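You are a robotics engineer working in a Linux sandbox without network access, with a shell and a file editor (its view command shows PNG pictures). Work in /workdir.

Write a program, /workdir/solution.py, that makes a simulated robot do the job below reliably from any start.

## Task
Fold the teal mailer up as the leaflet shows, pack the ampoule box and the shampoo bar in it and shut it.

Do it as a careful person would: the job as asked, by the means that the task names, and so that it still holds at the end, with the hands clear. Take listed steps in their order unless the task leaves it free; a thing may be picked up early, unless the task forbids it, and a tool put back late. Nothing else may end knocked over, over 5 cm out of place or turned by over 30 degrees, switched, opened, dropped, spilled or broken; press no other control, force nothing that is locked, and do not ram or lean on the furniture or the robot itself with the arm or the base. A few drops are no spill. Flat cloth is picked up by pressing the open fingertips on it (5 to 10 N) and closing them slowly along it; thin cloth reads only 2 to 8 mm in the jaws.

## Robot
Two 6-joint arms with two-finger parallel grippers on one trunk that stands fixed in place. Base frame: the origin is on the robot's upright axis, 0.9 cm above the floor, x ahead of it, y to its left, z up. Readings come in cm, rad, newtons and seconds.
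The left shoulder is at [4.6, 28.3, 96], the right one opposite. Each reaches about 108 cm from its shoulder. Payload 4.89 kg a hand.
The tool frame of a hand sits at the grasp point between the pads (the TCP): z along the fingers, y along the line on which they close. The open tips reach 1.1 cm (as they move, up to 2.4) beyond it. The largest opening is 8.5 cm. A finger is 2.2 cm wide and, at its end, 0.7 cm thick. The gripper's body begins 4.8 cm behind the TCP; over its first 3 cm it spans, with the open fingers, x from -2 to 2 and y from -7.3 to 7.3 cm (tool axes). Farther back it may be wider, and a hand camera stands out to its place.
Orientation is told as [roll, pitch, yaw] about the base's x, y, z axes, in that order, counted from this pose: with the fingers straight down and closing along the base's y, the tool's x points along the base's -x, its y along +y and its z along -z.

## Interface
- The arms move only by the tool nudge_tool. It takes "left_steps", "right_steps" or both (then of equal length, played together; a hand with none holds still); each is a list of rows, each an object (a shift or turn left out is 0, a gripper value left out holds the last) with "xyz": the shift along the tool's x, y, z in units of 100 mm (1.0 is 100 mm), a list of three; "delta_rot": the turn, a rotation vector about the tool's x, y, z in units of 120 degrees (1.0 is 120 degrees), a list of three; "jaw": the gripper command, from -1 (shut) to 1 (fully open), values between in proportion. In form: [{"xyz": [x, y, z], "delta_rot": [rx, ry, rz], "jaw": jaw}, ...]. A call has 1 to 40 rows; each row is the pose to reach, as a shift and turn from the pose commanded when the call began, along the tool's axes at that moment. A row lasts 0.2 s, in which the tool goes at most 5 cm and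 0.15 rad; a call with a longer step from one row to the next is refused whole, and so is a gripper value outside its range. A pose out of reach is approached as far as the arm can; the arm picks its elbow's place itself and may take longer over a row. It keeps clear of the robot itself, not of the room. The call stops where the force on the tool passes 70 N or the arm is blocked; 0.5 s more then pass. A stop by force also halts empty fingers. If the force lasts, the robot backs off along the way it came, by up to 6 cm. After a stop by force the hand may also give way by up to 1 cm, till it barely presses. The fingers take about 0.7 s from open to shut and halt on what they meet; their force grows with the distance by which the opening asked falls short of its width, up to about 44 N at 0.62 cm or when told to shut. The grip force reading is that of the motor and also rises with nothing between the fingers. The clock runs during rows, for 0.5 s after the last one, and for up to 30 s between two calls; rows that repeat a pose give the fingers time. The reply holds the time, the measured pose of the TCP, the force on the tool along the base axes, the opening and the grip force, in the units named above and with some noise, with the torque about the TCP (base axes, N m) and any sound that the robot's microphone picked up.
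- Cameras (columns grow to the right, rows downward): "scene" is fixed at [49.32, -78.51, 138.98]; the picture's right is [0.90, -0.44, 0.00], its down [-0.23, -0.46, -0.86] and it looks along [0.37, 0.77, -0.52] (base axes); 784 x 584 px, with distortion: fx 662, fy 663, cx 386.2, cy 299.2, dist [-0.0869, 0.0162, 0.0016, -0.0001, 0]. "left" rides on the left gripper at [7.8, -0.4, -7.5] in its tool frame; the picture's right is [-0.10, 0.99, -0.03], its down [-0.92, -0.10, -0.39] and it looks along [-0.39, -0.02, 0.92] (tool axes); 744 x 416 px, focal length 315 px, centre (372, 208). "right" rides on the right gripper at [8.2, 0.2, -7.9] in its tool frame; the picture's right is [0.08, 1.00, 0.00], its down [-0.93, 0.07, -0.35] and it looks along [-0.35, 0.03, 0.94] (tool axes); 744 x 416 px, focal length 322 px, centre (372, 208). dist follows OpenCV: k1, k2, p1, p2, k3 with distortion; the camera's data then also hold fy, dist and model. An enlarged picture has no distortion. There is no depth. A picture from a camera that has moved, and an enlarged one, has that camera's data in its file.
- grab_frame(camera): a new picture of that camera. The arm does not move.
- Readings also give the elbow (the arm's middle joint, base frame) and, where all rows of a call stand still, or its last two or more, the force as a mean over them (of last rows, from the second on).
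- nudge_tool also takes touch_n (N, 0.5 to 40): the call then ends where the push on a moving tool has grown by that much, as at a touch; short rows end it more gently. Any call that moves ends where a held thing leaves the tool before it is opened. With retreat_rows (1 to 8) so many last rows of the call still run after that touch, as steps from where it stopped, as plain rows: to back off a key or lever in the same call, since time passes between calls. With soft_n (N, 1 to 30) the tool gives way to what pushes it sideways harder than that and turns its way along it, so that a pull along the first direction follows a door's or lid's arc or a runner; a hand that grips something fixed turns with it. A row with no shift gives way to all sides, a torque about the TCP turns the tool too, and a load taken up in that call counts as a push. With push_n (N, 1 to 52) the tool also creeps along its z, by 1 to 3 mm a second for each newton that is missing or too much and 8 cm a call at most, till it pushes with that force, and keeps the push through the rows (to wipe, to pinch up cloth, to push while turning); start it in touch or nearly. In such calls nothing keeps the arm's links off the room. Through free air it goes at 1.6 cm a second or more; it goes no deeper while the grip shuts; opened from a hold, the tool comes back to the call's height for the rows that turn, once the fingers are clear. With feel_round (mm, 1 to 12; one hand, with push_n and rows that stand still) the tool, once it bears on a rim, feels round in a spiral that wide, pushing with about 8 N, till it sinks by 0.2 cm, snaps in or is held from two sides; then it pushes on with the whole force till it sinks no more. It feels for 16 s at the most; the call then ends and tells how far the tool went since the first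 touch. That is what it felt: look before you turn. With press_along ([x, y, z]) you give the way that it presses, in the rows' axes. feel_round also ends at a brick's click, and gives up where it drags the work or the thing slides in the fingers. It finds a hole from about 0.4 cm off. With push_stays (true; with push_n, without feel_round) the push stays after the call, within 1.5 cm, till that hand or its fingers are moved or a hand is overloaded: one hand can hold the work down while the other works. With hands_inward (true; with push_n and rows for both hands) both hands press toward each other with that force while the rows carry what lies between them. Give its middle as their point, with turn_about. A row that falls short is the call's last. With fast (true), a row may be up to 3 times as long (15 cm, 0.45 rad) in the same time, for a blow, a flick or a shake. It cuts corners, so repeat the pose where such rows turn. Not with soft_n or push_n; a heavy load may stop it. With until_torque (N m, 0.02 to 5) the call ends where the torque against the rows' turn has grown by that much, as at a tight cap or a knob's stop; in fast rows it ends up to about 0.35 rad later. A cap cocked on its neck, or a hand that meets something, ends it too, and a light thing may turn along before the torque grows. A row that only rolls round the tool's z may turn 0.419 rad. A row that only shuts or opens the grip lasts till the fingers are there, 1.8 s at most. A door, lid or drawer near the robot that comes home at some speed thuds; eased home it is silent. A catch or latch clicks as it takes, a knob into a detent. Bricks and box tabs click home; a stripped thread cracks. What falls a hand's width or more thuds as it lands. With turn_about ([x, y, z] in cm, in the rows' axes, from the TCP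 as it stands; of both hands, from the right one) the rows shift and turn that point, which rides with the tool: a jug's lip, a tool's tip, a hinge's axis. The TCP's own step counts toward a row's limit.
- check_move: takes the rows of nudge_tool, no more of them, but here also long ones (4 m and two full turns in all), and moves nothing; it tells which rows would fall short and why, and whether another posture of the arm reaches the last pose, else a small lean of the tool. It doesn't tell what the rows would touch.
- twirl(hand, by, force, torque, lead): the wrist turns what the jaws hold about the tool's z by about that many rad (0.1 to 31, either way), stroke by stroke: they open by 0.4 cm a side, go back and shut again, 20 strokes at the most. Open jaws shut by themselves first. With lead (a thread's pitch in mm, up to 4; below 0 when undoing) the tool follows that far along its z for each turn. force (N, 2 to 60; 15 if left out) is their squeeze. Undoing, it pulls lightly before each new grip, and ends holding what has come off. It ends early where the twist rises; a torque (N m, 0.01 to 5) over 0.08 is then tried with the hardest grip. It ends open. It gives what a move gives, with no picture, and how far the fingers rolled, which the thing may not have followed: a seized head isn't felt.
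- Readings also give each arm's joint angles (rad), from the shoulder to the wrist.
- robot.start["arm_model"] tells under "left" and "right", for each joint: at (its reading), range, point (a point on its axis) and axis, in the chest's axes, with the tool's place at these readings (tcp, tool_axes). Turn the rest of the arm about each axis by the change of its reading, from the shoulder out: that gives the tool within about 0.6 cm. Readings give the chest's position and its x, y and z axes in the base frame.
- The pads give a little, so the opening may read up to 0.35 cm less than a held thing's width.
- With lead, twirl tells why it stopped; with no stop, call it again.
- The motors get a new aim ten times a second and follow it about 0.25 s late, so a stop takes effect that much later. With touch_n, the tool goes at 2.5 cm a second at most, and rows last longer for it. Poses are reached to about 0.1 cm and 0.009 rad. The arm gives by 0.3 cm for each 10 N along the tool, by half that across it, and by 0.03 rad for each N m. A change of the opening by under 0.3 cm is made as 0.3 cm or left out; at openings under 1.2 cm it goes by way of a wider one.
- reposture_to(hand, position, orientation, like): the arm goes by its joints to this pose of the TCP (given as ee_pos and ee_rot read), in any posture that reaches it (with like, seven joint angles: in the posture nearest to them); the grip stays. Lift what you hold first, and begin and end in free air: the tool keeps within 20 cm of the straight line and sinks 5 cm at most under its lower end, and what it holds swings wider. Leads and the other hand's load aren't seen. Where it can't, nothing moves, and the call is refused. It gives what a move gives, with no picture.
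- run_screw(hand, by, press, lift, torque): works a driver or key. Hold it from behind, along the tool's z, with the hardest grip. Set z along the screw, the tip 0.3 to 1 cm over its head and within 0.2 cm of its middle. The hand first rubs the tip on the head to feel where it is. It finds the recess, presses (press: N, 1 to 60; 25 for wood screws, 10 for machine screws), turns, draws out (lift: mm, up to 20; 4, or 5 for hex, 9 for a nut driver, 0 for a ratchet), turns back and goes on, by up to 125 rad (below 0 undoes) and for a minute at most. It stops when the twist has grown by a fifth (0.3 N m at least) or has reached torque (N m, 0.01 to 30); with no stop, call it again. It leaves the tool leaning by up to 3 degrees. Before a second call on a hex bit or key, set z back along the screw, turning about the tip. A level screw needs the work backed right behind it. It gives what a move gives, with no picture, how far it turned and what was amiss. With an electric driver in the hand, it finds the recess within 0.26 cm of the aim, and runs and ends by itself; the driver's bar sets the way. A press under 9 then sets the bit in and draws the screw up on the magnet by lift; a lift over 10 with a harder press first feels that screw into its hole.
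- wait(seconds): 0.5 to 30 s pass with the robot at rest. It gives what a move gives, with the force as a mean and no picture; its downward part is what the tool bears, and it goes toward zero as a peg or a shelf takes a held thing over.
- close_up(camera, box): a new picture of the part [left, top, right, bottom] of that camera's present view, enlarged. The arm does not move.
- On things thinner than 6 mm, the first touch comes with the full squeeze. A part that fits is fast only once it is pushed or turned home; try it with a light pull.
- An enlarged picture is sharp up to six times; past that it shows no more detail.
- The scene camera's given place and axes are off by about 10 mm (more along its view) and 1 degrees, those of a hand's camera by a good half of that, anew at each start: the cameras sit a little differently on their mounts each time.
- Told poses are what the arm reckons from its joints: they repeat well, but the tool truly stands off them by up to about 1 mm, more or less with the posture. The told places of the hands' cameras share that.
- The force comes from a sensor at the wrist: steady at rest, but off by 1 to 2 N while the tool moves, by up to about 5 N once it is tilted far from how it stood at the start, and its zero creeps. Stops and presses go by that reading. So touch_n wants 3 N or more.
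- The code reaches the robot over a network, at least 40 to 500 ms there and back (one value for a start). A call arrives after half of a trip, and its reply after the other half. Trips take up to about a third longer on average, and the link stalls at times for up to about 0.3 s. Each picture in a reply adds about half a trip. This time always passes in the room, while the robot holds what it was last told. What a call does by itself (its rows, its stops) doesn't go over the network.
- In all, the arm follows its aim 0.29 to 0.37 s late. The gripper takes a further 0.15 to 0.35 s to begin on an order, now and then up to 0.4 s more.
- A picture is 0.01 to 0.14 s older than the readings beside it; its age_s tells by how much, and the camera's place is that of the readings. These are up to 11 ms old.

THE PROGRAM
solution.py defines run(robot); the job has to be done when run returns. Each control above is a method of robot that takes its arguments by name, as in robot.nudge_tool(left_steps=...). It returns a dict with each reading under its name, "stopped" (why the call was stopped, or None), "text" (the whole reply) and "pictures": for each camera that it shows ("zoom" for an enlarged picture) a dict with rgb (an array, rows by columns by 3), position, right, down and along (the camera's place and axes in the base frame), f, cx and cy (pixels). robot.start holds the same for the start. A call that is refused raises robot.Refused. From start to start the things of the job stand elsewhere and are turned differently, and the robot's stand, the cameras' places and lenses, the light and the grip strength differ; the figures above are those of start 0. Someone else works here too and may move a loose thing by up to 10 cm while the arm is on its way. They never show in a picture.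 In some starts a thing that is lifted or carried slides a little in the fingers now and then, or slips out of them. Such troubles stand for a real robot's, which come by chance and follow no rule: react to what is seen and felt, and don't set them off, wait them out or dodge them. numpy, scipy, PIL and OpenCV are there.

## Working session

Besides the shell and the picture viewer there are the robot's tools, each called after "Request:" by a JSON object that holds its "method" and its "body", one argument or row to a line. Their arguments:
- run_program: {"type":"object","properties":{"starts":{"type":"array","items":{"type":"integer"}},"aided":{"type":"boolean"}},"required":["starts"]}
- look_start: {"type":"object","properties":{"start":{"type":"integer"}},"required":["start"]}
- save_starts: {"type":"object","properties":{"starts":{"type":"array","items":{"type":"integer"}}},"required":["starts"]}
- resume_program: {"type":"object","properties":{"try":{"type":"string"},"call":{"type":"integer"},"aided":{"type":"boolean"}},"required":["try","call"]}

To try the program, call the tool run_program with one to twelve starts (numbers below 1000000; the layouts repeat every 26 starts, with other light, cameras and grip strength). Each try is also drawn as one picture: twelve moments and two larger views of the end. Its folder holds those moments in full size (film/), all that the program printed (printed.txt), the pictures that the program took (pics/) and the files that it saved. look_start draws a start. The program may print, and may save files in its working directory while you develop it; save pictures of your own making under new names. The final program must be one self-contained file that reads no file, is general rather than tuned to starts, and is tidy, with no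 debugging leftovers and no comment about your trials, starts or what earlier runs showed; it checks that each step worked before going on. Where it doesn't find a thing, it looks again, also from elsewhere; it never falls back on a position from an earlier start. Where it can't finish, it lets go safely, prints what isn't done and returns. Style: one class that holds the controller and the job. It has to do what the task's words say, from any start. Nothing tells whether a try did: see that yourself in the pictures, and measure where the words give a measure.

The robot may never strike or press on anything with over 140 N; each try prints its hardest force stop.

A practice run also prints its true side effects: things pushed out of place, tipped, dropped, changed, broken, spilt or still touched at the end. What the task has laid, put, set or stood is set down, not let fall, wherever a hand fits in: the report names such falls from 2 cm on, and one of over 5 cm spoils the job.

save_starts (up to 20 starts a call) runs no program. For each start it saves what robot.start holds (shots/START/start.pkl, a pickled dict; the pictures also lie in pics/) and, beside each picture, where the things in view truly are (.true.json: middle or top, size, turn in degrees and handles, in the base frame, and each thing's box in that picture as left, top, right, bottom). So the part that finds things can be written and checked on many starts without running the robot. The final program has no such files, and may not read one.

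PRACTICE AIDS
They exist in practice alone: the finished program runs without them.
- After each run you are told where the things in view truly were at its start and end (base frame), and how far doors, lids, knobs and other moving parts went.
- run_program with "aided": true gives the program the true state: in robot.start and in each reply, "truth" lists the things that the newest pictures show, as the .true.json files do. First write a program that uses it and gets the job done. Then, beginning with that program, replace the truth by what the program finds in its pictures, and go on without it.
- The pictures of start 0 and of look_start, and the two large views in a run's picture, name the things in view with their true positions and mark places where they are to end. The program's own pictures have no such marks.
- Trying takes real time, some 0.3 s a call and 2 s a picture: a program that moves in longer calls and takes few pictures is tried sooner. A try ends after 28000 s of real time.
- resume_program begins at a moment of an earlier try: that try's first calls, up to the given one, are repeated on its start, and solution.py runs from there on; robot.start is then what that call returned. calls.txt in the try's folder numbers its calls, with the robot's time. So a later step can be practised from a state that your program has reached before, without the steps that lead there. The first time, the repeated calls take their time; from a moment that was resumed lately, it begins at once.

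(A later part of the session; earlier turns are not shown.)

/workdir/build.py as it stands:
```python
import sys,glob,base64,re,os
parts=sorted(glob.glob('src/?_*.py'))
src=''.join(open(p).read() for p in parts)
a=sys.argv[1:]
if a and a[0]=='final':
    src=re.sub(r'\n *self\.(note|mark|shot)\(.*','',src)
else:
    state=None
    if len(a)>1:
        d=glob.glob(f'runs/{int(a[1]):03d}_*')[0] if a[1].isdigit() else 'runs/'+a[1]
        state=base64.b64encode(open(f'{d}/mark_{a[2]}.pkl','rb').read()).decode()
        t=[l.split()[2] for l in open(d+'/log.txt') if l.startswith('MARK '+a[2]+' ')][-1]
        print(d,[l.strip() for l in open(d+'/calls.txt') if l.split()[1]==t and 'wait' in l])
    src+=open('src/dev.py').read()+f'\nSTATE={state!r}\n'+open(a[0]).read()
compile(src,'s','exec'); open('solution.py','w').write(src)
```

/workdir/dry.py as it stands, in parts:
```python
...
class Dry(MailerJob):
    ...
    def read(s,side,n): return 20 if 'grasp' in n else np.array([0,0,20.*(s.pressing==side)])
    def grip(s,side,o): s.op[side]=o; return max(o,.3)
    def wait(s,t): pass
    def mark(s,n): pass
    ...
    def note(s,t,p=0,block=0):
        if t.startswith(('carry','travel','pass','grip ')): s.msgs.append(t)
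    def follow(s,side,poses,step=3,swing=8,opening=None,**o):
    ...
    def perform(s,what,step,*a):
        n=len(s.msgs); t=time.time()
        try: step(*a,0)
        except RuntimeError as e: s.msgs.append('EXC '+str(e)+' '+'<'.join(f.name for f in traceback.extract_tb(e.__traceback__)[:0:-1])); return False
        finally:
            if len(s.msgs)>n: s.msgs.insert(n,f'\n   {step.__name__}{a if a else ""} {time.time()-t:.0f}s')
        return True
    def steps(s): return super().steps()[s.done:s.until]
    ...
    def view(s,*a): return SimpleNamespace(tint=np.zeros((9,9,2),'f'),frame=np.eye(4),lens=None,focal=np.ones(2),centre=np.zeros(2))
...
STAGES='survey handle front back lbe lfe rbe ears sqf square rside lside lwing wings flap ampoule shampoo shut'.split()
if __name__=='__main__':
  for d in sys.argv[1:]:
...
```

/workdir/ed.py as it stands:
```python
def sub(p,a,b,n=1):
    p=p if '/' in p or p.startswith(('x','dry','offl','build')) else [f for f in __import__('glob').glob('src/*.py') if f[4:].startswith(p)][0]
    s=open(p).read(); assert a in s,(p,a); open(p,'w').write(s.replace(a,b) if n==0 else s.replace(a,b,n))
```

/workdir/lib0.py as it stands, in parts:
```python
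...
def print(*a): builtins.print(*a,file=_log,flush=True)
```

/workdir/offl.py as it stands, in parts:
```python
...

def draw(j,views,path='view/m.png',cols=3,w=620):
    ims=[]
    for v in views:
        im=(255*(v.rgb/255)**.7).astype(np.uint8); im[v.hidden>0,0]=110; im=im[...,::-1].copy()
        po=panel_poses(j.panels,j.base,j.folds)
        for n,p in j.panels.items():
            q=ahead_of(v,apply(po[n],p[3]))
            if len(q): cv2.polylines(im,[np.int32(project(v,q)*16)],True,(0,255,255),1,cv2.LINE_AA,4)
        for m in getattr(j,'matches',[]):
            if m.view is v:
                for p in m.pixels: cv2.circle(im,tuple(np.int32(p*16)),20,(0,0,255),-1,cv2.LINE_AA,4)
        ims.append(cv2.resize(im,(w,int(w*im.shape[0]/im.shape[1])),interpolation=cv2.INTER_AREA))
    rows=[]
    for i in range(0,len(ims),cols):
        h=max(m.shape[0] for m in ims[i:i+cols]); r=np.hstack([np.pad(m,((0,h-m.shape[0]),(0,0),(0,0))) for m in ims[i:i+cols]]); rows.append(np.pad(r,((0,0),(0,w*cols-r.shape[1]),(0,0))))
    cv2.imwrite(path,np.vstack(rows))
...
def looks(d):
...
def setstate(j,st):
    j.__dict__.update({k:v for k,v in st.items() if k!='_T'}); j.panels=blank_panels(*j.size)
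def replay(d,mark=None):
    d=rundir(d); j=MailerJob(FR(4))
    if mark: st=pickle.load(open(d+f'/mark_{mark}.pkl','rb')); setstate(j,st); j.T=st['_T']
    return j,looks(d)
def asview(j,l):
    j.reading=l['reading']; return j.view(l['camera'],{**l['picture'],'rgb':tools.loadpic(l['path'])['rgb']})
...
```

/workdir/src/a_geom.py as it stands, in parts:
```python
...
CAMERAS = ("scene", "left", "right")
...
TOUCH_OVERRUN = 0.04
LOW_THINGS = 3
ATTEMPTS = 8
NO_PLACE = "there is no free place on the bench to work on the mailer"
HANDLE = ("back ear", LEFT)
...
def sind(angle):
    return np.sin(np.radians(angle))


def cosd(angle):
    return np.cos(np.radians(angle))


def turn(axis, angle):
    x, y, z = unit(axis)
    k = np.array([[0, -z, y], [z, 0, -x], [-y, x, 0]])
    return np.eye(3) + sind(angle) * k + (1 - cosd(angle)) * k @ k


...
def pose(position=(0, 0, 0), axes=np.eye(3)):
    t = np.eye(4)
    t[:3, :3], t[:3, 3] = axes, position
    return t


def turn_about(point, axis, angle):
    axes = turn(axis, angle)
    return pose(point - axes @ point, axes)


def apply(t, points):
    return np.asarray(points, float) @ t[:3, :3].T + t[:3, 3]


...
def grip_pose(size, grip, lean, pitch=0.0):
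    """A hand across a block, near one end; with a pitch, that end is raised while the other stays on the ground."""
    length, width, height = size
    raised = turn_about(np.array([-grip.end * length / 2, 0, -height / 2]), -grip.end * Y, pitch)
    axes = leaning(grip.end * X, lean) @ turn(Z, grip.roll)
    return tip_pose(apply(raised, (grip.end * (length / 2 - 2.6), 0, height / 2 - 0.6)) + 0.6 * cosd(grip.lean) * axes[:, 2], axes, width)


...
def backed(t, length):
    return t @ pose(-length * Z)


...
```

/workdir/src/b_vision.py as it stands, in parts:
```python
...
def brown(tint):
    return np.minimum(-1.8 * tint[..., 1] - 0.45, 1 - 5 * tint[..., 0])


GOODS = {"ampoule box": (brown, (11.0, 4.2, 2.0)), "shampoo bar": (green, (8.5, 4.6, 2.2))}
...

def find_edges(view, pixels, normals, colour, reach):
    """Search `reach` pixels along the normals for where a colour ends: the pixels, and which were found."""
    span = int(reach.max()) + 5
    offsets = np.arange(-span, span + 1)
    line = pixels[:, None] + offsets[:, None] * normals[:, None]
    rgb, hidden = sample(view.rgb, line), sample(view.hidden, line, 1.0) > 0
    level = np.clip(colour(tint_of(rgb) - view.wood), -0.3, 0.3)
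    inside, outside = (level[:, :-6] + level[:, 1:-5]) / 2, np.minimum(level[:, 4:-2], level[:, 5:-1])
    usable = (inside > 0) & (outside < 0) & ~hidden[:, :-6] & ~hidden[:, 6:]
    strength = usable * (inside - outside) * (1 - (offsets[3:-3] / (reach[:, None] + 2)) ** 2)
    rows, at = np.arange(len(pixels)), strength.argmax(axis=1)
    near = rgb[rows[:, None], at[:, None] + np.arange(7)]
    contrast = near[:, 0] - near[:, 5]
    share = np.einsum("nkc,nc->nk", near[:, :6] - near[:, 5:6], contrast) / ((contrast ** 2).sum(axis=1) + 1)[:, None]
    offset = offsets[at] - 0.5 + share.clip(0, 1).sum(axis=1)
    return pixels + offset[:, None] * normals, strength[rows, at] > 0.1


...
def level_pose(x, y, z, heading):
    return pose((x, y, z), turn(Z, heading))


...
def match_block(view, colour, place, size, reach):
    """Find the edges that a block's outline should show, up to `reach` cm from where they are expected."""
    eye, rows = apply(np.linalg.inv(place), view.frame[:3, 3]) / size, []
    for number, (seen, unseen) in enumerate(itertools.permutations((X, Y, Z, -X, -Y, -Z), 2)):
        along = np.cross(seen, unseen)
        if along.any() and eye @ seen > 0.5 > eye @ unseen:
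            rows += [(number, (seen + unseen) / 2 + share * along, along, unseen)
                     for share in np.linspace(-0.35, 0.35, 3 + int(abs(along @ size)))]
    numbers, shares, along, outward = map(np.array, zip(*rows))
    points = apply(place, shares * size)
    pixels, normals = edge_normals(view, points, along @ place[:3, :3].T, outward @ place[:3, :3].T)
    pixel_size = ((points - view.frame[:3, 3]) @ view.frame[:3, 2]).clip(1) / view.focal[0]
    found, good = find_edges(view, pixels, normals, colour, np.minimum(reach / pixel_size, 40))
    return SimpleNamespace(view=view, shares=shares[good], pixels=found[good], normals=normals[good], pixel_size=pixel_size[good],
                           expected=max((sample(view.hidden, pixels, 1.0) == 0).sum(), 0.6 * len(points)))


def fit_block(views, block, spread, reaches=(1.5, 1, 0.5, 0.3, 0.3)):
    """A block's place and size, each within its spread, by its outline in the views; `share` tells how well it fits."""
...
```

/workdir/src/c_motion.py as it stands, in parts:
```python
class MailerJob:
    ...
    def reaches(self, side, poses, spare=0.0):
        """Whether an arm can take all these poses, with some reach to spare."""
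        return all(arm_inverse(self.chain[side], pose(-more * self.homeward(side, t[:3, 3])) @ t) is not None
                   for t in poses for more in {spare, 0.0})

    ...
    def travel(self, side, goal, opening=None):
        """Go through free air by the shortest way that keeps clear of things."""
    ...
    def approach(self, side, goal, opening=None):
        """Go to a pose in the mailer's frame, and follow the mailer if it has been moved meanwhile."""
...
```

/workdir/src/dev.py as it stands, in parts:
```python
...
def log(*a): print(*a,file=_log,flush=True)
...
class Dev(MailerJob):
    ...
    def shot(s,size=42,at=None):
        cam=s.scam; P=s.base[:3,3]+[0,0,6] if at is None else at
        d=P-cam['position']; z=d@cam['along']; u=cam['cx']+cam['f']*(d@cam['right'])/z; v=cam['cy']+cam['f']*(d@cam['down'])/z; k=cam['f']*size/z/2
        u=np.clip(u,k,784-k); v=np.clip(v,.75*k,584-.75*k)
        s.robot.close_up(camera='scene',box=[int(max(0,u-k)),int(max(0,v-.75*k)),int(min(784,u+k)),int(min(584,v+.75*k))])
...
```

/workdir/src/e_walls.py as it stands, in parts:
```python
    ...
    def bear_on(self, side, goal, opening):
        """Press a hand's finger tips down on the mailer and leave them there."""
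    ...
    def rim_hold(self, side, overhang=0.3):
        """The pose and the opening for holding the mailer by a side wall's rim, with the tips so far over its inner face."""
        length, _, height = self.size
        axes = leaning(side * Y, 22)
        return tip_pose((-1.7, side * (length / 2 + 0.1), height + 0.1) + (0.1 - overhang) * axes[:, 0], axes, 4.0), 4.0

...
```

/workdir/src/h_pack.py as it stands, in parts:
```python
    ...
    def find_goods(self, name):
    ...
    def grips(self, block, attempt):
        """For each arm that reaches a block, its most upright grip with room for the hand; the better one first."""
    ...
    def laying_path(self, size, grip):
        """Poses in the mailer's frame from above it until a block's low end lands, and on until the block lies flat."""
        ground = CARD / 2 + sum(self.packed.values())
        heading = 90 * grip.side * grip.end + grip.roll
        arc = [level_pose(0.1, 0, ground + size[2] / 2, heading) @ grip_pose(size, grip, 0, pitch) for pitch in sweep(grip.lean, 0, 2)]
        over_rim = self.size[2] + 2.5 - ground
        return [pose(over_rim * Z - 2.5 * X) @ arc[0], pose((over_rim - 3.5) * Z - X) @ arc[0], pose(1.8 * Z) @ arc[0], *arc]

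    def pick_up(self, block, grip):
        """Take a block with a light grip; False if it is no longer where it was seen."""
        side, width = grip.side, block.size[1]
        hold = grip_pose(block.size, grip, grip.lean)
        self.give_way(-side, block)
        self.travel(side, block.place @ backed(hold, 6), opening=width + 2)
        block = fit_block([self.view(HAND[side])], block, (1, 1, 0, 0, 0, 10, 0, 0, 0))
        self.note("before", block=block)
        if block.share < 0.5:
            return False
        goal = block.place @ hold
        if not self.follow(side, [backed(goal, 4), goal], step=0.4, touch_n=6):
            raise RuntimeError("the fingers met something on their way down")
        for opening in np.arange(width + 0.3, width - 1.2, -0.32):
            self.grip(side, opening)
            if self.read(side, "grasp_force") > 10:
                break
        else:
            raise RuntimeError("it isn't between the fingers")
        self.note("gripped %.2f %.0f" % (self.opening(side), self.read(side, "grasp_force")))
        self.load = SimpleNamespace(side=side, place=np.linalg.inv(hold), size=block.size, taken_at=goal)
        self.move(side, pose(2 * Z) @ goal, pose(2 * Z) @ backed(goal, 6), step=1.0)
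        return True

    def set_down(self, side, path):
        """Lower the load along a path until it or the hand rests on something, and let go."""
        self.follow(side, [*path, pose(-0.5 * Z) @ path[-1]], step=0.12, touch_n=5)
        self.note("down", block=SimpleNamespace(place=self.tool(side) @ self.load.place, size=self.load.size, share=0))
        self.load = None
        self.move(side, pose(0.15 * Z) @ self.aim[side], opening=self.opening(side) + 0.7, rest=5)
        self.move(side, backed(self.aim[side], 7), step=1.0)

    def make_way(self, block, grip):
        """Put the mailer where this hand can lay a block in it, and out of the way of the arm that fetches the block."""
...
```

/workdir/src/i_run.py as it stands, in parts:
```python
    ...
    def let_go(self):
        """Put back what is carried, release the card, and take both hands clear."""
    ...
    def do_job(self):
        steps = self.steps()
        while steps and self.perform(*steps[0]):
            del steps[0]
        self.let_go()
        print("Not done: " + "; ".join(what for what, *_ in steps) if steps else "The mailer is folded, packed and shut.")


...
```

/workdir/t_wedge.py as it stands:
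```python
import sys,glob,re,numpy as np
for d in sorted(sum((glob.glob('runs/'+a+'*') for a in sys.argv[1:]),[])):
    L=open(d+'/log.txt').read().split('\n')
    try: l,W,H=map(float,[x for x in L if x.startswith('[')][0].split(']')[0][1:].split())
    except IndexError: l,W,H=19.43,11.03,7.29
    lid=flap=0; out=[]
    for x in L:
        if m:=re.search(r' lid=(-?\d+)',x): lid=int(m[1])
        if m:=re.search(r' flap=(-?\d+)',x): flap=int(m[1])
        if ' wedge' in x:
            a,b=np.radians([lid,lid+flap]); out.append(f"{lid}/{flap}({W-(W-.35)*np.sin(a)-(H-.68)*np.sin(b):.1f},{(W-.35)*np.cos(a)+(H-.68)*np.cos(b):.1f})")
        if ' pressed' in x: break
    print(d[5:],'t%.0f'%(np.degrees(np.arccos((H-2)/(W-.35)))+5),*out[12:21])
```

Request:
{"method": "resume_program", "body": {
  "try": "051_start37",
  "call": 394,
  "aided": true
}}

```text
start 37: the program ran to its end; ended at 988 s after 123 calls; force stops 0; side effects: none; picture: runs/054_start37/film.png
truly, at the start (base frame, cm): teal mailer middle [73.1, 8.4, 78.9], turned -75.0 degrees; ampoule box middle [88.5, -35.1, 80.2], turned -61.0 degrees; teal mailer inside top [73.4, 8.5, 79.0], turned -75.0 degrees; shampoo bar middle [77.8, -37.5, 80.7], turned -38.0 degrees; teal mailer left front ear middle [62.0, 17.6, 78.9], turned to -0.0 degrees (shut 90.0, open 0.0); teal mailer front wall middle [65.0, 6.2, 78.9], turned to -0.0 degrees (shut 90.0, open 0.0); teal mailer left outer wall middle [69.7, 20.9, 78.9], turned to -0.0 degrees (shut 90.0, open 0.0); teal mailer left wall top middle [68.8, 24.3, 78.9], turned to 0.0 degrees (shut 90.0, open 0.0); kit board middle [79.4, -29.1, 79.1], turned -57.0 degrees; teal mailer left inner wall middle [67.9, 27.7, 78.9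], turned to 0.0 degrees (shut 90.0, open 0.0); rubber stamp middle [91.6, -48.0, 82.6], turned -93.0 degrees; teal mailer left back ear middle [78.0, 21.8, 78.9], turned to 0.0 degrees (shut 90.0, open 0.0); teal mailer right front ear middle [68.1, -5.1, 78.9], turned to -0.0 degrees (shut 90.0, open 0.0); block of goods-in forms middle [87.7, -62.5, 79.2], turned -108.0 degrees; teal mailer back wall middle [81.2, 10.6, 78.9], turned to -0.0 degrees (shut 90.0, open 0.0); teal mailer right outer wall middle [76.4, -4.2, 78.9], turned to -0.0 degrees (shut 90.0, open 0.0)
truly, at the end (base frame, cm): teal mailer middle [71.4, 7.6, 78.9], turned -90.0 degrees; ampoule box middle [71.7, 7.7, 80.0], turned 89.0 degrees; teal mailer inside top [71.8, 7.6, 79.0], turned -90.0 degrees; shampoo bar middle [71.4, 7.5, 82.1], turned 90.0 degrees; teal mailer right wall top middle [71.4, -1.9, 85.3], turned to 93.5 degrees (shut 90.0, open 0.0); teal mailer right lid wing middle [77.2, -1.0, 90.8], turned to 91.0 degrees (shut 90.0, open 0.0); teal mailer left wall top middle [71.4, 17.0, 85.3], turned to 93.4 degrees (shut 90.0, open 0.0); teal mailer left lid wing middle [77.2, 16.1, 90.8], turned to 92.7 degrees (shut 90.0, open 0.0); teal mailer right outer wall middle [71.4, -2.2, 82.1], turned to 89.6 degrees (shut 90.0, open 0.0); teal mailer right front ear middle [68.5, -1.9, 82.0], turned to 89.5 degrees (shut 90.0, open 0.0); teal mailer left front ear middle [68.4, 17.0, 82.0], turned to 89.5 degrees (shut 90.0, open 0.0); teal mailer left outer wall middle [71.4, 17.4, 82.1], turned to 89.6 degrees (shut 90.0, open 0.0); teal mailer right inner wall middle [71.4, -1.5, 82.1], turned to 85.9 degrees (shut 90.0, open 0.0); teal mailer left inner wall middle [71.4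, 16.6, 82.1], turned to 85.9 degrees (shut 90.0, open 0.0); teal mailer left back ear middle [74.3, 17.0, 82.0], turned to 89.5 degrees (shut 90.0, open 0.0); kit board middle [79.4, -29.1, 79.1], turned -57.0 degrees
truly, parts that move: teal mailer left front ear turns from 90 (shut) to 0 (open) degrees: -0 at the start, -21.8 to 154 on the way, 89.5 at the end; teal mailer front wall turns from 90 (shut) to 0 (open) degrees: -0 at the start, -0 to 144.3 on the way, 89.5 at the end; teal mailer left outer wall turns from 90 (shut) to 0 (open) degrees: -0 at the start, -0.1 to 90.4 on the way, 89.6 at the end; teal mailer left wall top turns from 90 (shut) to 0 (open) degrees: 0 at the start, 0 to 99 on the way, 93.4 at the end; teal mailer left inner wall turns from 90 (shut) to 0 (open) degrees: 0 at the start, 0 to 111.1 on the way, 85.9 at the end; teal mailer left back ear turns from 90 (shut) to 0 (open) degrees: 0 at the start, -18 to 156.6 on the way, 89.5 at the end; teal mailer right front ear turns from 90 (shut) to 0 (open) degrees: -0 at the start, -21.8 to 156.2 on the way, 89.5 at the end; teal mailer back wall turns from 90 (shut) to 0 (open) degrees: -0 at the start, -0 to 144.7 on the way, 89.7 at the end
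The mailer is folded, packed and shut.
```

```bash
cd /workdir && ./lg2 054 170 | head -c 4000
```

```text
## runs/054_start37
814 measured sh1.00 [10.13 3.83 1.93] true[10.2, 3.9, 1.9] off[ .03 -.05 -. ] yaw-.9 tilt6(5) inbox[ 17. -43.3 1.3] | e(-.62,.24,.04,2.3) Lfe=90(90) Lbe=90(90) Lo=90(90) 
814 grip -38 [-1, 1, 0, 10] | e(-.62,.24,.04,2.3)
821 before sh0.30 [10.13 3.83 1.93] true[10.2, 3.9, 1.9] off[-.1 .02 -.01] yaw-.6 tilt6(5) inbox[ 17. -43.3 1.3] | e(-.62,.24,.04,2.3)
831 dropped 
847 measured sh0.99 [10.12 3.82 1.93] true[10.2, 3.9, 1.9] off[-.03 .05 -.01] yaw-1.0 tilt6(5) inbox[ 17.7 -42.7 1.3] 
847 grip -38 [-1, 1, 0, 10] 
853 before sh1.00 [10.12 3.82 1.93] true[10.2, 3.9, 1.9] off[ .04 .02 -.01] yaw-.6 tilt6(5) inbox[ 17.7 -42.7 1.3] 
862 gripped 3.84 16 
880 down sh0.00 [10.12 3.82 1.93] true[10.2, 3.9, 1.9] off[ .02 .08 -.01] yaw0.3 tilt9(10) inbox[.4 .2 1.9] 
894 measured sh0.76 [10.08 3.62 1.91] true[10.2, 3.9, 1.9] off[ .05 -.09 .09] yaw0.7 tilt0(2) inbox[.3 . 1.1] 
894 == ampoule 
904 measured sh1.00 [7.97 4.3 2.18] true[8.0, 4.3, 2.3] off[-.02 .08 .02] yaw-.2 tilt0(1) inbox[ 6. -45.2 1.8] 
904 grip -48 [-1, 1, 0, 0] 
904 grip 13 [1, 1, 0, 45] 
908 before sh1.00 [7.97 4.3 2.18] true[8.0, 4.3, 2.3] off[.04 .04 .01] yaw-.4 tilt0(1) inbox[ 6. -45.2 1.8] 
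917 gripped 4.28 17 
926 stood 
936 measured sh1.00 [7.96 4.31 2.19] true[8.0, 4.3, 2.3] off[-.01 .04 .02] yaw-.1 tilt0(1) inbox[ 4.8 -46.1 1.8] 
936 grip -48 [-1, 1, 0, 0] 
936 grip 8 [1, 1, 0, 40] 
942 before sh1.00 [7.96 4.31 2.19] true[8.0, 4.3, 2.3] off[ .05 -. .02] yaw-.2 tilt0(1) inbox[ 4.8 -46.1 1.8] 
951 gripped 4.28 14 
970 down sh0.00 [7.96 4.31 2.19] true[8.0, 4.3, 2.3] off[.16 .03 .01] yaw0.4 tilt0(0) inbox[-. -.2 3.2] 
976 look .90 .79 .03 flap=68
983 measured sh0.99 [7.95 4.27 2.2 ] true[8.0, 4.3, 2.3] off[ .07 -.06 .02] yaw0.2 tilt0(1) inbox[-. -.2 3.2] 
983 == shampoo 
```

```bash
cd /workdir && cat > t_b.py <<'EOF'
from offl import *
j,L=replay('054_start37'); ims=[]
for t in (821,853):
    l=min((l for l in L if l['camera']=='right' and not l['zoom']),key=lambda l:abs(l['reading']['time']-t)); setstate(j,l['state']); v=asview(j,l)
    T=l['T'].get('ampoule box'); print(l['reading']['time'],l['picture'].get('age_s'),T and T['centre'],l['reading']['right_ee_pos'],l['reading']['right_opening'])
    im=np.uint8(v.rgb); im[v.hidden>0,0]=110; im[brown(v.tint)>0,2]=255; ims.append(im[...,::-1])
cv2.imwrite('view/m.png',np.hstack(ims))
EOF
python3 t_b.py
```

```text
821.3 0.073 [88.5, -35.1, 80.2] [90.61, -39.02, 87.7] 5.8
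852.8 0.077 [88.5, -35.1, 80.2] [87.06, -32.36, 88.51] 5.8
```

View /workdir/view/m.png

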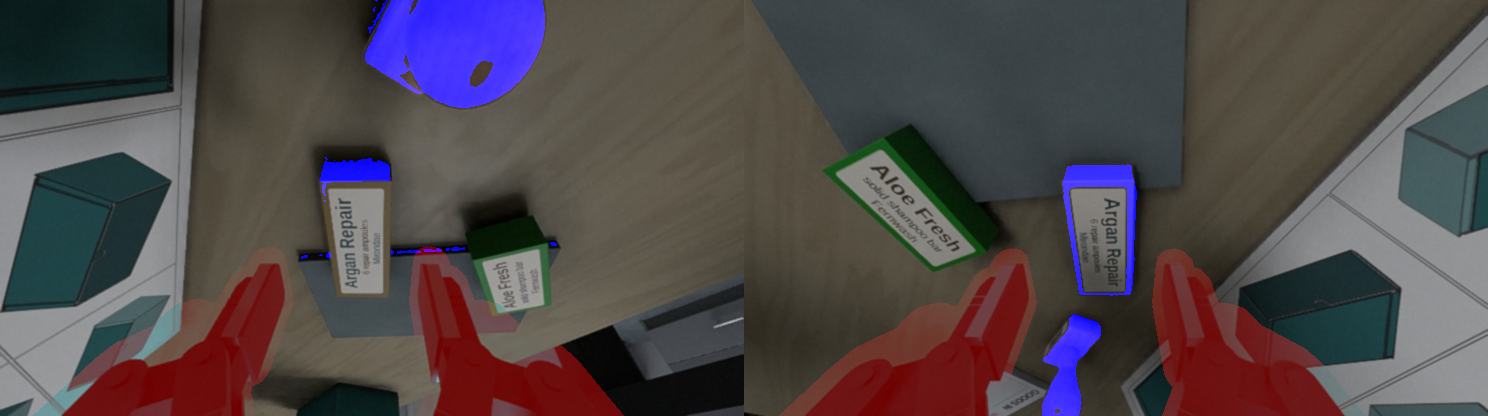

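```bash
cd /workdir && cat > t_b.py <<'EOF'
from offl import *
import sys
from multiprocessing import Pool
OFF=(-.1,0,.08,.15,.22,.3)
def one(d):
    j,L=replay(d[5:]); R={n:[] for n in GOODS}
    for l in L:
        if l['camera']=='scene' or l['state'].get('done',0) not in (15,16) or l['state']['load']: continue
        n=list(GOODS)[l['state']['done']-15]; T=l['T'].get(n)
        if not T or T['tilt']>8: continue
        setstate(j,l['state'])
        if np.linalg.norm(np.subtract(l['picture']['position'],T['centre']))>(45 if l['zoom'] else 22): continue
        v=asview(j,l); inb=np.linalg.norm(j.base[:3,3]-T['centre'])<6; row=[]
        for o in OFF:
            b=SimpleNamespace(colour=lambda t:GOODS[n][0](t)+o,place=pose(T['centre'],turn(Z,T['yaw'])),size=np.array(T['size']))
            row.append(fit_block([v],b,(.5,.5,.1,4,4,3,.05,.05,.05)).share)
        R[n].append([inb,l['zoom']]+row)
    return R
if __name__=='__main__':
    ds=glob.glob('runs/04[67]_*')+glob.glob('runs/05[14]_*')
    res=Pool(2).map(one,ds)
    for n in GOODS:
        A=np.array(sum((r[n] for r in res),[]))
        for k in ((0,0),(0,1),(1,1)):
            B=A[(A[:,:2]==k).all(1),2:]; print(n,'inbox,zoom',k,len(B),'mean',B.mean(0).round(2),'p5',np.percentile(B,5,axis=0).round(2),'min',B.min(0).round(2))
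EOF
OMP_NUM_THREADS=1 timeout 550 python3 t_b.py 2>&1 | head -c 3000
```

```text
ampoule box inbox,zoom (0, 0) 33 mean [0.95 0.96 0.97 0.98 0.97 0.96] p5 [0.76 0.85 0.94 0.96 0.94 0.85] min [0.28 0.28 0.5  0.52 0.46 0.7 ]
ampoule box inbox,zoom (0, 1) 72 mean [0.88 0.91 0.92 0.91 0.91 0.89] p5 [0. 0. 0. 0. 0. 0.] min [0. 0. 0. 0. 0. 0.]
ampoule box inbox,zoom (1, 1) 52 mean [0.68 0.8  0.85 0.89 0.94 0.95] p5 [0.39 0.56 0.54 0.62 0.82 0.81] min [0.27 0.52 0.46 0.42 0.67 0.69]
shampoo bar inbox,zoom (0, 0) 42 mean [0.91 0.95 0.95 0.95 0.95 0.91] p5 [0.77 0.81 0.81 0.81 0.81 0.74] min [0. 0. 0. 0. 0. 0.]
shampoo bar inbox,zoom (0, 1) 79 mean [0.98 1.   1.   0.99 0.99 0.91] p5 [0.95 1.   1.   0.96 0.93 0.54] min [0.48 0.69 0.69 0.69 0.69 0.41]
shampoo bar inbox,zoom (1, 1) 50 mean [1.   1.   1.   1.   1.   0.97] p5 [0.98 1.   1.   1.   1.   0.84] min [0.98 0.98 0.98 1.   1.   0.8 ]
```

```bash
cd /workdir && python3 - <<'EOF'
from ed import sub
sub('b_','''def find_edges(view, pixels, normals, colour, reach):
    """Search `reach` pixels along the normals for where a colour ends: the pixels, and which were found."""''',
'''def find_edges(view, pixels, normals, colour, reach, sheen=0.0):
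    """Search `reach` pixels along the normals for where a colour ends: the pixels, and which were found.

    A `sheen` may make the colour paler by so much.
    """''')
sub('b_','''- view.wood), -0.3, 0.3)''','''- view.wood), -0.3 - sheen, 0.3)''')
sub('b_','''usable = (inside > 0) &''','''usable = (inside > -sheen) &''')
sub('b_','''find_edges(view, pixels, normals, colour, np.minimum(reach / pixel_size, 40))''','''find_edges(view, pixels, normals, colour, np.minimum(reach / pixel_size, 40), SHEEN)''')
sub('a_','''LOW_THINGS = 3
''','''LOW_THINGS = 3
SHEEN = 0.25
''')
s=open('t_b.py').read()
s=s.replace("OFF=(-.1,0,.08,.15,.22,.3)","OFF=(0,.15,.25,.32,.4)\nimport offl").replace("b=SimpleNamespace(colour=lambda t:GOODS[n][0](t)+o,","offl.SHEEN=o; b=SimpleNamespace(colour=GOODS[n][0],")
s=s.replace("        R[n].append([inb,l['zoom']]+row)","""        if max(row)>.15 or not l['zoom']: R[n].append([inb,l['zoom']]+row)
        if max(row)<.6 and not l['zoom']: print(d,l['path'][-14:],np.round(row,2))
        row=[]
        for o in OFF:
            offl.SHEEN=o; b.place=pose(T['centre'],turn(Z,T['yaw']))@pose((0,2.6,0))
            row.append(fit_block([v],b,(1,1,0,0,0,10,0,0,0)).share)
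        if not l['zoom']: R[n].append([2,0]+row)""").replace("(1,1)):","(1,1),(2,0)):").replace("'min',B.min(0).round(2))","'min',B.min(0).round(2),'max',B.max(0).round(2))")
open('t_b.py','w').write(s)
EOF
OMP_NUM_THREADS=1 timeout 550 python3 t_b.py 2>&1 | sed 's/0\././g' | head -c 3000
```

```text
runs/047_start39 /533_right.png [. . . . .]
runs/051_start47 /526_right.png [. . . . .]
ampoule box inbox,zoom (0, 0) 33 mean [.96 .98 .99 .99 .99] p5 [.85 .96 .96 .96 .96] min [.28 .57 .7  .78 .93] max [1. 1. 1. 1. 1.]
ampoule box inbox,zoom (0, 1) 67 mean [.98 .99 .99 .99 .99] p5 [.94 .91 .95 .95 .95] min [.77 .83 .83 .83 .83] max [1. 1. 1. 1. 1.]
ampoule box inbox,zoom (1, 1) 52 mean [.8  .88 .93 .93 .94] p5 [.56 .64 .81 .81 .81] min [.52 .42 .67 .71 .8 ] max [1. 1. 1. 1. 1.]
ampoule box inbox,zoom (2, 0) 34 mean [.37 .39 .39 .39 .39] p5 [.21 .33 .33 .33 .34] min [.05 .3  .3  .28 .28] max [.44 .46 .46 .48 .48]
shampoo bar inbox,zoom (0, 0) 42 mean [.95 .95 .95 .95 .95] p5 [.81 .81 .81 .81 .81] min [. . . . .] max [1. 1. 1. 1. 1.]
shampoo bar inbox,zoom (0, 1) 79 mean [1. 1. 1. 1. 1.] p5 [1. 1. 1. 1. 1.] min [.69 .69 .69 .69 .69] max [1. 1. 1. 1. 1.]
shampoo bar inbox,zoom (1, 1) 50 mean [1. 1. 1. 1. 1.] p5 [1. 1. 1. 1. 1.] min [.98 1.   1.   1.   1.  ] max [1. 1. 1. 1. 1.]
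shampoo bar inbox,zoom (2, 0) 67 mean [.24 .25 .27 .28 .42] p5 [.08 .08 .08 .08 .11] min [. . . . .] max [.43 .47 1.   1.   1.  ]
```

```bash
cd /workdir && python3 - <<'EOF'
from ed import sub
sub('a_','SHEEN = 0.25','SHEEN = 0.3')
sub('h_','if block.share < 0.5:','if block.share < 0.65:')
EOF
cat > x2.py <<'EOF'
def main(j):
    """staged mishaps: ampoule falls in near the front wall; shampoo is stood on its side"""
    b=j.find_goods('ampoule box'); g=j.grips(b,0)[0]; j.make_way(b,g); assert j.pick_up(b,g)
    p=j.laying_path(b.size,g); j.approach(g.side,pose(-(j.size[1]/2-b.size[1]/2-2.85)*X)@p[0]); j.load=None; j.grip(g.side,6); j.wait(1); j.note('dropped',1)
    j.mark('drop1')
    j.perform(*j.steps()[0])
    b=j.find_goods('shampoo bar'); g=j.grips(b,0)[0]; assert j.pick_up(b,g)
    opts=[]
    for y,h,way in itertools.product(range(-24,-60,-4),(90,270),(1,-1)):
        place=j.bench@level_pose(5,y,b.size[2]/2,h)
        goal=place@turn_about(np.array([0,way*b.size[1]/2,-b.size[2]/2]),X,-74*way)@grip_pose(b.size,g,g.lean)
        if goal[0,2]>0 and j.reaches(g.side,[pose(5*Z)@goal,goal,backed(goal,7)]): opts.append(goal)
    j.note('opts %d'%len(opts))
    try:
        j.travel(g.side,pose(5*Z)@opts[0]); j.set_down(g.side,[opts[0]]); j.note('stood',1)
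    except (RuntimeError,IndexError) as e: j.note('staging '+str(e)); j.let_go()
    j.mark('drop2')
    j.do_job()
EOF
python3 build.py x2.py 051_start37 flap
```

```text
runs/051_start37 ['394 801.4 s wait']
```

Request:
{"method": "resume_program", "body": {
  "try": "051_start37",
  "call": 394,
  "aided": true
}}

```text
start 37: the program ran to its end; ended at 1063 s after 151 calls; force stops 0; side effects: order ampoules was dropped, not set down; ampoule box was let fall 9 cm into its place; picture: runs/055_start37/film.png
truly, at the start (base frame, cm): teal mailer middle [73.1, 8.4, 78.9], turned -75.0 degrees; ampoule box middle [88.5, -35.1, 80.2], turned -61.0 degrees; teal mailer inside top [73.4, 8.5, 79.0], turned -75.0 degrees; shampoo bar middle [77.8, -37.5, 80.7], turned -38.0 degrees; teal mailer left front ear middle [62.0, 17.6, 78.9], turned to -0.0 degrees (shut 90.0, open 0.0); teal mailer front wall middle [65.0, 6.2, 78.9], turned to -0.0 degrees (shut 90.0, open 0.0); teal mailer left outer wall middle [69.7, 20.9, 78.9], turned to -0.0 degrees (shut 90.0, open 0.0); teal mailer left wall top middle [68.8, 24.3, 78.9], turned to 0.0 degrees (shut 90.0, open 0.0); kit board middle [79.4, -29.1, 79.1], turned -57.0 degrees; teal mailer left inner wall middle [67.9, 27.7, 78.9], turned to 0.0 degrees (shut 90.0, open 0.0); rubber stamp middle [91.6, -48.0, 82.6], turned -93.0 degrees; teal mailer left back ear middle [78.0, 21.8, 78.9], turned to 0.0 degrees (shut 90.0, open 0.0); teal mailer right front ear middle [68.1, -5.1, 78.9], turned to -0.0 degrees (shut 90.0, open 0.0); block of goods-in forms middle [87.7, -62.5, 79.2], turned -108.0 degrees; teal mailer back wall middle [81.2, 10.6, 78.9], turned to -0.0 degrees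 (shut 90.0, open 0.0); teal mailer right outer wall middle [76.4, -4.2, 78.9], turned to -0.0 degrees (shut 90.0, open 0.0)
truly, at the end (base frame, cm): teal mailer middle [71.0, 7.5, 78.9], turned -90.0 degrees; ampoule box middle [71.8, 5.6, 80.0], turned -89.0 degrees; teal mailer inside top [71.4, 7.5, 79.0], turned -90.0 degrees; shampoo bar middle [71.3, 4.8, 82.1], turned -90.0 degrees; teal mailer right wall top middle [71.0, -1.9, 85.3], turned to 93.5 degrees (shut 90.0, open 0.0); teal mailer left wall top middle [71.0, 17.0, 85.3], turned to 93.4 degrees (shut 90.0, open 0.0); teal mailer right outer wall middle [71.0, -2.2, 82.1], turned to 89.6 degrees (shut 90.0, open 0.0); teal mailer left outer wall middle [71.0, 17.3, 82.1], turned to 89.6 degrees (shut 90.0, open 0.0); teal mailer left front ear middle [68.0, 17.0, 82.0], turned to 89.5 degrees (shut 90.0, open 0.0); teal mailer right lid wing middle [71.2, -1.1, 82.7], turned to 90.7 degrees (shut 90.0, open 0.0); teal mailer right inner wall middle [71.0, -1.5, 82.1], turned to 85.9 degrees (shut 90.0, open 0.0); teal mailer left inner wall middle [71.0, 16.6, 82.1], turned to 85.9 degrees (shut 90.0, open 0.0); teal mailer left lid wing middle [71.2, 16.1, 82.7], turned to 92.5 degrees (shut 90.0, open 0.0); kit board middle [79.4, -29.1, 79.1], turned -57.0 degrees; teal mailer lid middle [71.0, 7.5, 85.1], turned to 91.4 degrees (shut 90.0, open 0.0); teal mailer front wall middle [65.8, 7.5, 82.0], turned to 89.3 degrees (shut 90.0, open 0.0)
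truly, parts that move: teal mailer left front ear turns from 90 (shut) to 0 (open) degrees: -0 at the start, -0 to 89.5 on the way, 89.5 at the end; teal mailer front wall turns from 90 (shut) to 0 (open) degrees: -0 at the start, -0 to 89.5 on the way, 89.3 at the end; teal mailer left outer wall turns from 90 (shut) to 0 (open) degrees: -0 at the start, -0 to 89.6 on the way, 89.6 at the end; teal mailer left wall top turns from 90 (shut) to 0 (open) degrees: 0 at the start, 0 to 93.5 on the way, 93.4 at the end; teal mailer left inner wall turns from 90 (shut) to 0 (open) degrees: 0 at the start, 0 to 85.9 on the way, 85.9 at the end; teal mailer left back ear turns from 90 (shut) to 0 (open) degrees: 0 at the start, 0 to 89.5 on the way, 89.5 at the end; teal mailer right front ear turns from 90 (shut) to 0 (open) degrees: -0 at the start, -0 to 89.7 on the way, 89.5 at the end; teal mailer back wall turns from 90 (shut) to 0 (open) degrees: -0 at the start, -0 to 91.2 on the way, 91.1 at the end
The mailer is folded, packed and shut.
```

```bash
cd /workdir && ./lg2 055 150 | grep -v " wedge" | head -c 4000; python3 t_wedge.py 055;  ./lg2 055 150 | grep " wedge" | head -6
```

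```text
## runs/055_start37
814 measured sh1.00 [10.12 3.84 1.93] true[10.2, 3.9, 1.9] off[ .04 -.02 -.04] yaw-.9 tilt6(5) inbox[ 17. -43.3 1.3] | e(-.63,.14,.04,1.3) Li=86(90)
814 grip -38 [-1, 1, 0, 10] | e(-.63,.14,.04,1.3)
822 before sh0.80 [10.12 3.84 1.93] true[10.2, 3.9, 1.9] off[ .05 . -.04] yaw-.6 tilt6(5) inbox[ 17. -43.3 1.3] | e(-.63,.14,.04,1.3)
830 gripped 3.84 17 | e(-.63,.14,.04,1.3)
841 dropped 
852 measured sh0.89 [10.3 3.8 1.98] true[10.2, 3.9, 1.9] off[-.16 .2 .52] yaw-.5 tilt180(3) inbox[ .8 -.2 1.1] 
852 == ampoule 
862 measured sh1.00 [7.99 4.32 2.19] true[8.0, 4.3, 2.3] off[ .02 -.08 -. ] yaw-.2 tilt0(1) inbox[ 6.9 -45.2 1.8] 
862 grip -48 [-1, 1, 0, 0] 
862 grip 13 [1, -1, 0, 45] 
871 before sh1.00 [7.99 4.32 2.19] true[8.0, 4.3, 2.3] off[ .16 -.03 -. ] yaw-.8 tilt0(1) inbox[ 6.9 -45.2 1.8] 
880 gripped 4.28 16 
882 opts 1 
902 down sh0.00 [7.99 4.32 2.19] true[8.0, 4.3, 2.3] off[ .1 -.03 -.09] yaw-1.1 tilt75(74) inbox[ -9.6 -31.8 2.9] 
906 stood Lbe=90(90)
919 measured sh1.00 [7.98 4.31 2.18] true[8.0, 4.3, 2.3] off[-.1 .01 .04] yaw-.8 tilt0(0) inbox[ -7.1 -32.1 1. ] 
919 grip -48 [-1, 1, 0, 0] 
919 grip -32 [1, 1, 0, 0] 
926 before sh0.23 [7.98 4.31 2.18] true[8.0, 4.3, 2.3] off[ 3.69 -3.77 .04] yaw-2.1 tilt0(0) inbox[ -2.5 -28.2 1. ] 
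926 == NOT YET pack the shampoo bar 
936 measured sh1.00 [7.97 4.31 2.21] true[8.0, 4.3, 2.3] off[-.03 -.01 .01] yaw-.5 tilt0(0) inbox[ -2.5 -28.2 1. ] 
936 grip -51 [-1, 1, 0, 0] 
936 grip -35 [1, 1, 0, 0] 
943 before sh1.00 [7.97 4.31 2.21] true[8.0, 4.3, 2.3] off[ .08 -.04 .01] yaw-.3 tilt0(0) inbox[ -2.5 -28.2 1. ] 
952 gripped 4.28 16 
971 down sh0.00 [7.97 4.31 2.21] true[8.0, 4.3, 2.3] off[-.05 .07 .01] yaw0.5 tilt0(0) inbox[.2 .1 3.2] 
976 look .91 .67 .00 flap=65
984 measured sh1.00 [7.97 4.28 2.22] true[8.0, 4.3, 2.3] off[ .01 -.02 . ] yaw0.2 tilt0(0) inbox[.2 .1 3.2] 
984 == shampoo 
1041 pressed L[5,1,14]o6.8 lid=92 flap=88
1060 == shut 
055_start37 t65 48/121(1.8,0.7) 54/119(1.6,-0.3) 57/115(1.2,-0.7) 61/113(1.0,-1.4) 65/111(0.9,-2.1) 67/108(0.6,-2.4) 71/104(0.4,-3.1) 73/104(0.5,-3.5) 77/100(0.3,-4.2)
1003 wedge 
1005 wedge lid=-20(-28)
1007 wedge lid=-2
1009 wedge lid=18
1010 wedge lid=38
1012 wedge lid=40
```

```bash
cd /workdir && cat > t_creep.py <<'EOF'
from offl import *
import sys
for d in sorted(sum((glob.glob('runs/'+a+'*') for a in sys.argv[1:]),[])):
    out={}
    for l in looks(d):
        T=l['T']
        if l['state'].get('done',0)>=17 and all(n in T for n in (*GOODS,'teal mailer')):
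            m=T['teal mailer']; B=np.linalg.inv(pose(m['centre'],turn(Z,m['yaw']+90)))
            out[round(l['reading']['time'])]=' '.join('%.1f,%.1f'%tuple(apply(B,T[n]['centre'])[:2]) for n in GOODS)+f" t{m['tilt']}"+' P'*bool(l['state']['pressing'])
            play=l['state']['size'][0]/2-1.26-T['ampoule box']['size'][0]/2
    print(d[5:],'play %.1f'%play if out else '',out)
EOF
python3 t_creep.py 047_start4 051 055 | head -c 3500
```

```text
047_start40 play 1.7 {919: '-0.2,0.1 0.2,-0.1 t0', 924: '-0.2,0.1 0.2,-0.1 t0 P', 981: '-0.2,0.1 0.1,-0.1 t0'}
047_start41 play 3.2 {1036: '0.2,-0.1 0.1,-0.3 t0', 1042: '0.2,-0.1 0.1,-0.3 t0 P', 1103: '0.1,-0.1 -0.0,-0.3 t0'}
047_start43 play 3.6 {1095: '0.1,-0.2 0.1,-0.1 t0', 1101: '0.2,-0.2 0.1,-0.1 t0 P', 1171: '0.1,-0.3 0.0,-0.2 t0'}
047_start44 play 2.6 {997: '0.1,-0.1 0.1,0.2 t0', 1002: '0.1,-0.1 0.1,0.2 t0 P', 1059: '0.0,0.0 0.0,0.2 t0'}
047_start45 play 2.5 {958: '0.1,0.3 0.3,-0.1 t0', 964: '0.1,0.3 0.3,-0.1 t0 P', 1025: '0.0,0.2 0.2,-0.1 t0'}
051_start35 play 2.1 {1019: '0.1,-0.3 0.1,-0.1 t0', 1026: '0.1,-0.3 0.1,-0.1 t0 P', 1090: '-0.0,-1.9 0.1,-2.8 t0'}
051_start37 play 3.4 {926: '0.2,0.1 0.3,0.0 t0', 932: '0.2,0.1 0.3,0.0 t0 P', 996: '0.2,-2.3 0.4,-3.7 t0'}
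051_start38 play 2.6 {1184: '-0.0,0.0 0.2,-0.0 t0', 1190: '0.1,-0.0 0.2,-0.0 t0 P', 1259: '0.1,-0.8 0.2,-1.9 t0', 1263: '0.1,-0.8 0.2,-1.9 t0', 1270: '0.1,-0.8 0.2,-1.9 t0 P', 1331: '0.0,-2.4 0.2,-4.3 t0', 1335: '0.0,-2.4 0.2,-4.3 t0', 1341: '0.0,-2.4 0.2,-4.3 t0 P'}
051_start42 play 2.8 {958: '0.2,0.1 0.1,-0.1 t0', 973: '0.3,0.0 0.2,-0.1 t0', 980: '0.3,0.0 0.2,-0.1 t0', 984: '0.3,0.0 0.2,-0.1 t0 P', 1049: '0.3,0.0 0.2,-0.2 t0'}
051_start46 play 3.2 {1090: '-0.1,-0.1 -0.1,0.0 t0', 1097: '-0.1,-0.1 -0.1,0.0 t0 P', 1168: '-0.1,-2.1 -0.1,-2.8 t0'}
051_start47 play 3.1 {959: '0.0,-0.2 0.3,-0.3 t0', 963: '0.0,-0.2 0.3,-0.3 t0 P', 1028: '0.2,-2.6 0.5,-3.4 t0'}
051_start48 play 2.8 {1232: '0.0,0.1 -0.0,0.4 t0', 1238: '0.0,0.1 -0.0,0.4 t0 P', 1305: '0.1,-1.2 0.0,-1.9 t0'}
051_start49 play 2.4 {1069: '0.2,-0.1 0.3,-0.3 t0', 1074: '0.1,-0.1 0.2,-0.3 t0 P', 1140: '0.2,-2.4 0.2,-3.9 t0'}
051_start50 play 2.6 {1095: '0.1,0.2 0.1,0.1 t0', 1100: '0.2,0.2 0.1,0.1 t0 P', 1166: '0.1,-1.2 0.0,-2.1 t0'}
055_start37 play 3.4 {990: '0.9,-0.2 0.3,0.1 t0', 996: '0.9,-0.2 0.3,0.1 t0 P', 1060: '0.8,-1.9 0.3,-2.7 t0'}
```

```bash
cd /workdir && ls runs/047_start40 | head -30 | tr '\n' ' '; ls old; grep -n -A6 "def rim_hold" runs/047_start40/*.py old/* 2>/dev/null | cut -c1-220 | head -20; ./lg2 048 150 | head -8; ./lg2 049 150 | head -8; for d in runs/047_* runs/051_*; do echo -n "${d:5}:$(awk '/== lside/{f=1} f' $d/log.txt | grep -v -E 'measured|down|before' | grep -c 'tilt[1-9]') "; done
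```

```text
calls.txt film film.png log.txt looks.pkl mark_ampoule.pkl mark_back.pkl mark_ears.pkl mark_flap.pkl mark_front.pkl mark_handle.pkl mark_lbe.pkl mark_lfe.pkl mark_lside.pkl mark_lwing.pkl mark_rbe.pkl mark_rside.pkl mark_shampoo.pkl mark_shut.pkl mark_sqf.pkl mark_square.pkl mark_survey.pkl mark_wings.pkl pics printed.txt solution.py e_walls_overhang.py
v1
x4_fingerpush.py
runs/047_start40/solution.py:1225:    def rim_hold(self, side):
runs/047_start40/solution.py-1226-        length, _, height = self.size
runs/047_start40/solution.py-1227-        axes = leaning(side * Y, 30)
runs/047_start40/solution.py-1228-        return tip_pose((-1.7, side * (length / 2 + 0.1), height + 0.1) + 0.45 * axes[:, 0], axes, 4.0), 4.0
runs/047_start40/solution.py-1229-
runs/047_start40/solution.py-1230-    # ------------------------------------------------------------ lifting flat panels
runs/047_start40/solution.py-1231-
## runs/048_start38
## runs/049_start38
744 look .86 .70 .00 front=89(88) back=90(88) flap=-0(3) Lfe=90(90) Lo=90(90) Lt=94(90) Li=86(90) Lw=95(105) Ro=90(90) Rt=93(90) Rw=-2
757 entry 
760 p0 [2.1 2.3 .3] Ri=86(90) Rw=3
762 p2 [2.9 .7 .6] lid=5(-1) Rw=11
764 p4 [ 3.1 .2 -.4] back=91 lid=6 Rw=24
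765 p6 [ 3.2 -.6 -.2] Rfe=90(90) Rw=44
767 p8 [ 2.4 -.9 .5] lid=4 Rw=64
047_start34:0 047_start38:9 047_start39:4 047_start40:2 047_start41:14 047_start43:0 047_start44:6 047_start45:1 051_start35:8 051_start37:2 051_start38:7 051_start42:2 051_start46:7 051_start47:11 051_start48:7 051_start49:6 051_start50:7 
```

```bash
cd /workdir && cat > x2.py <<'EOF'
def main(j):
    j.until=17; j.do_job()
    def where():
        j.wait(.5); T=j.robot.T; m=T['teal mailer']; B=np.linalg.inv(pose(m['centre'],turn(Z,m['yaw']+90)))
        return ' '.join('%.1f'%apply(B,T[n]['centre'])[1] for n in GOODS)+f" z{m['centre'][2]} t{m['tilt']} "+str([T[h+' outer wall']['now'] for h in('left','right')])
    for side,over,ang in ((-1,-.1,0),(1,-.1,0),(-1,-.1,12),(1,-.1,12),(-1,-.1,22),(1,-.1,22),(-1,.3,12),(1,.3,12)):
        def press(sd,force,seconds,**o):
            way=j.base[:3,:3]@(-cosd(ang)*Z-sind(ang)*sd*Y)
            j.follow(sd,[],rest=5*seconds,push_n=force,press_along=(way@j.aim[sd][:3,:3]).tolist(),**o)
        j.press=press
        j.bear_on(side,*j.rim_hold(side,over)); a=where(); j.wait(20); [j.view(c) for c in CAMERAS]
        log('HOLD',side,over,ang,a,'->',where(),(j.read(side,'force')@j.base[:3,:3]).round(1))
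EOF
python3 build.py x2.py 051_start37 flap
```

```text
runs/051_start37 ['394 801.4 s wait']
```

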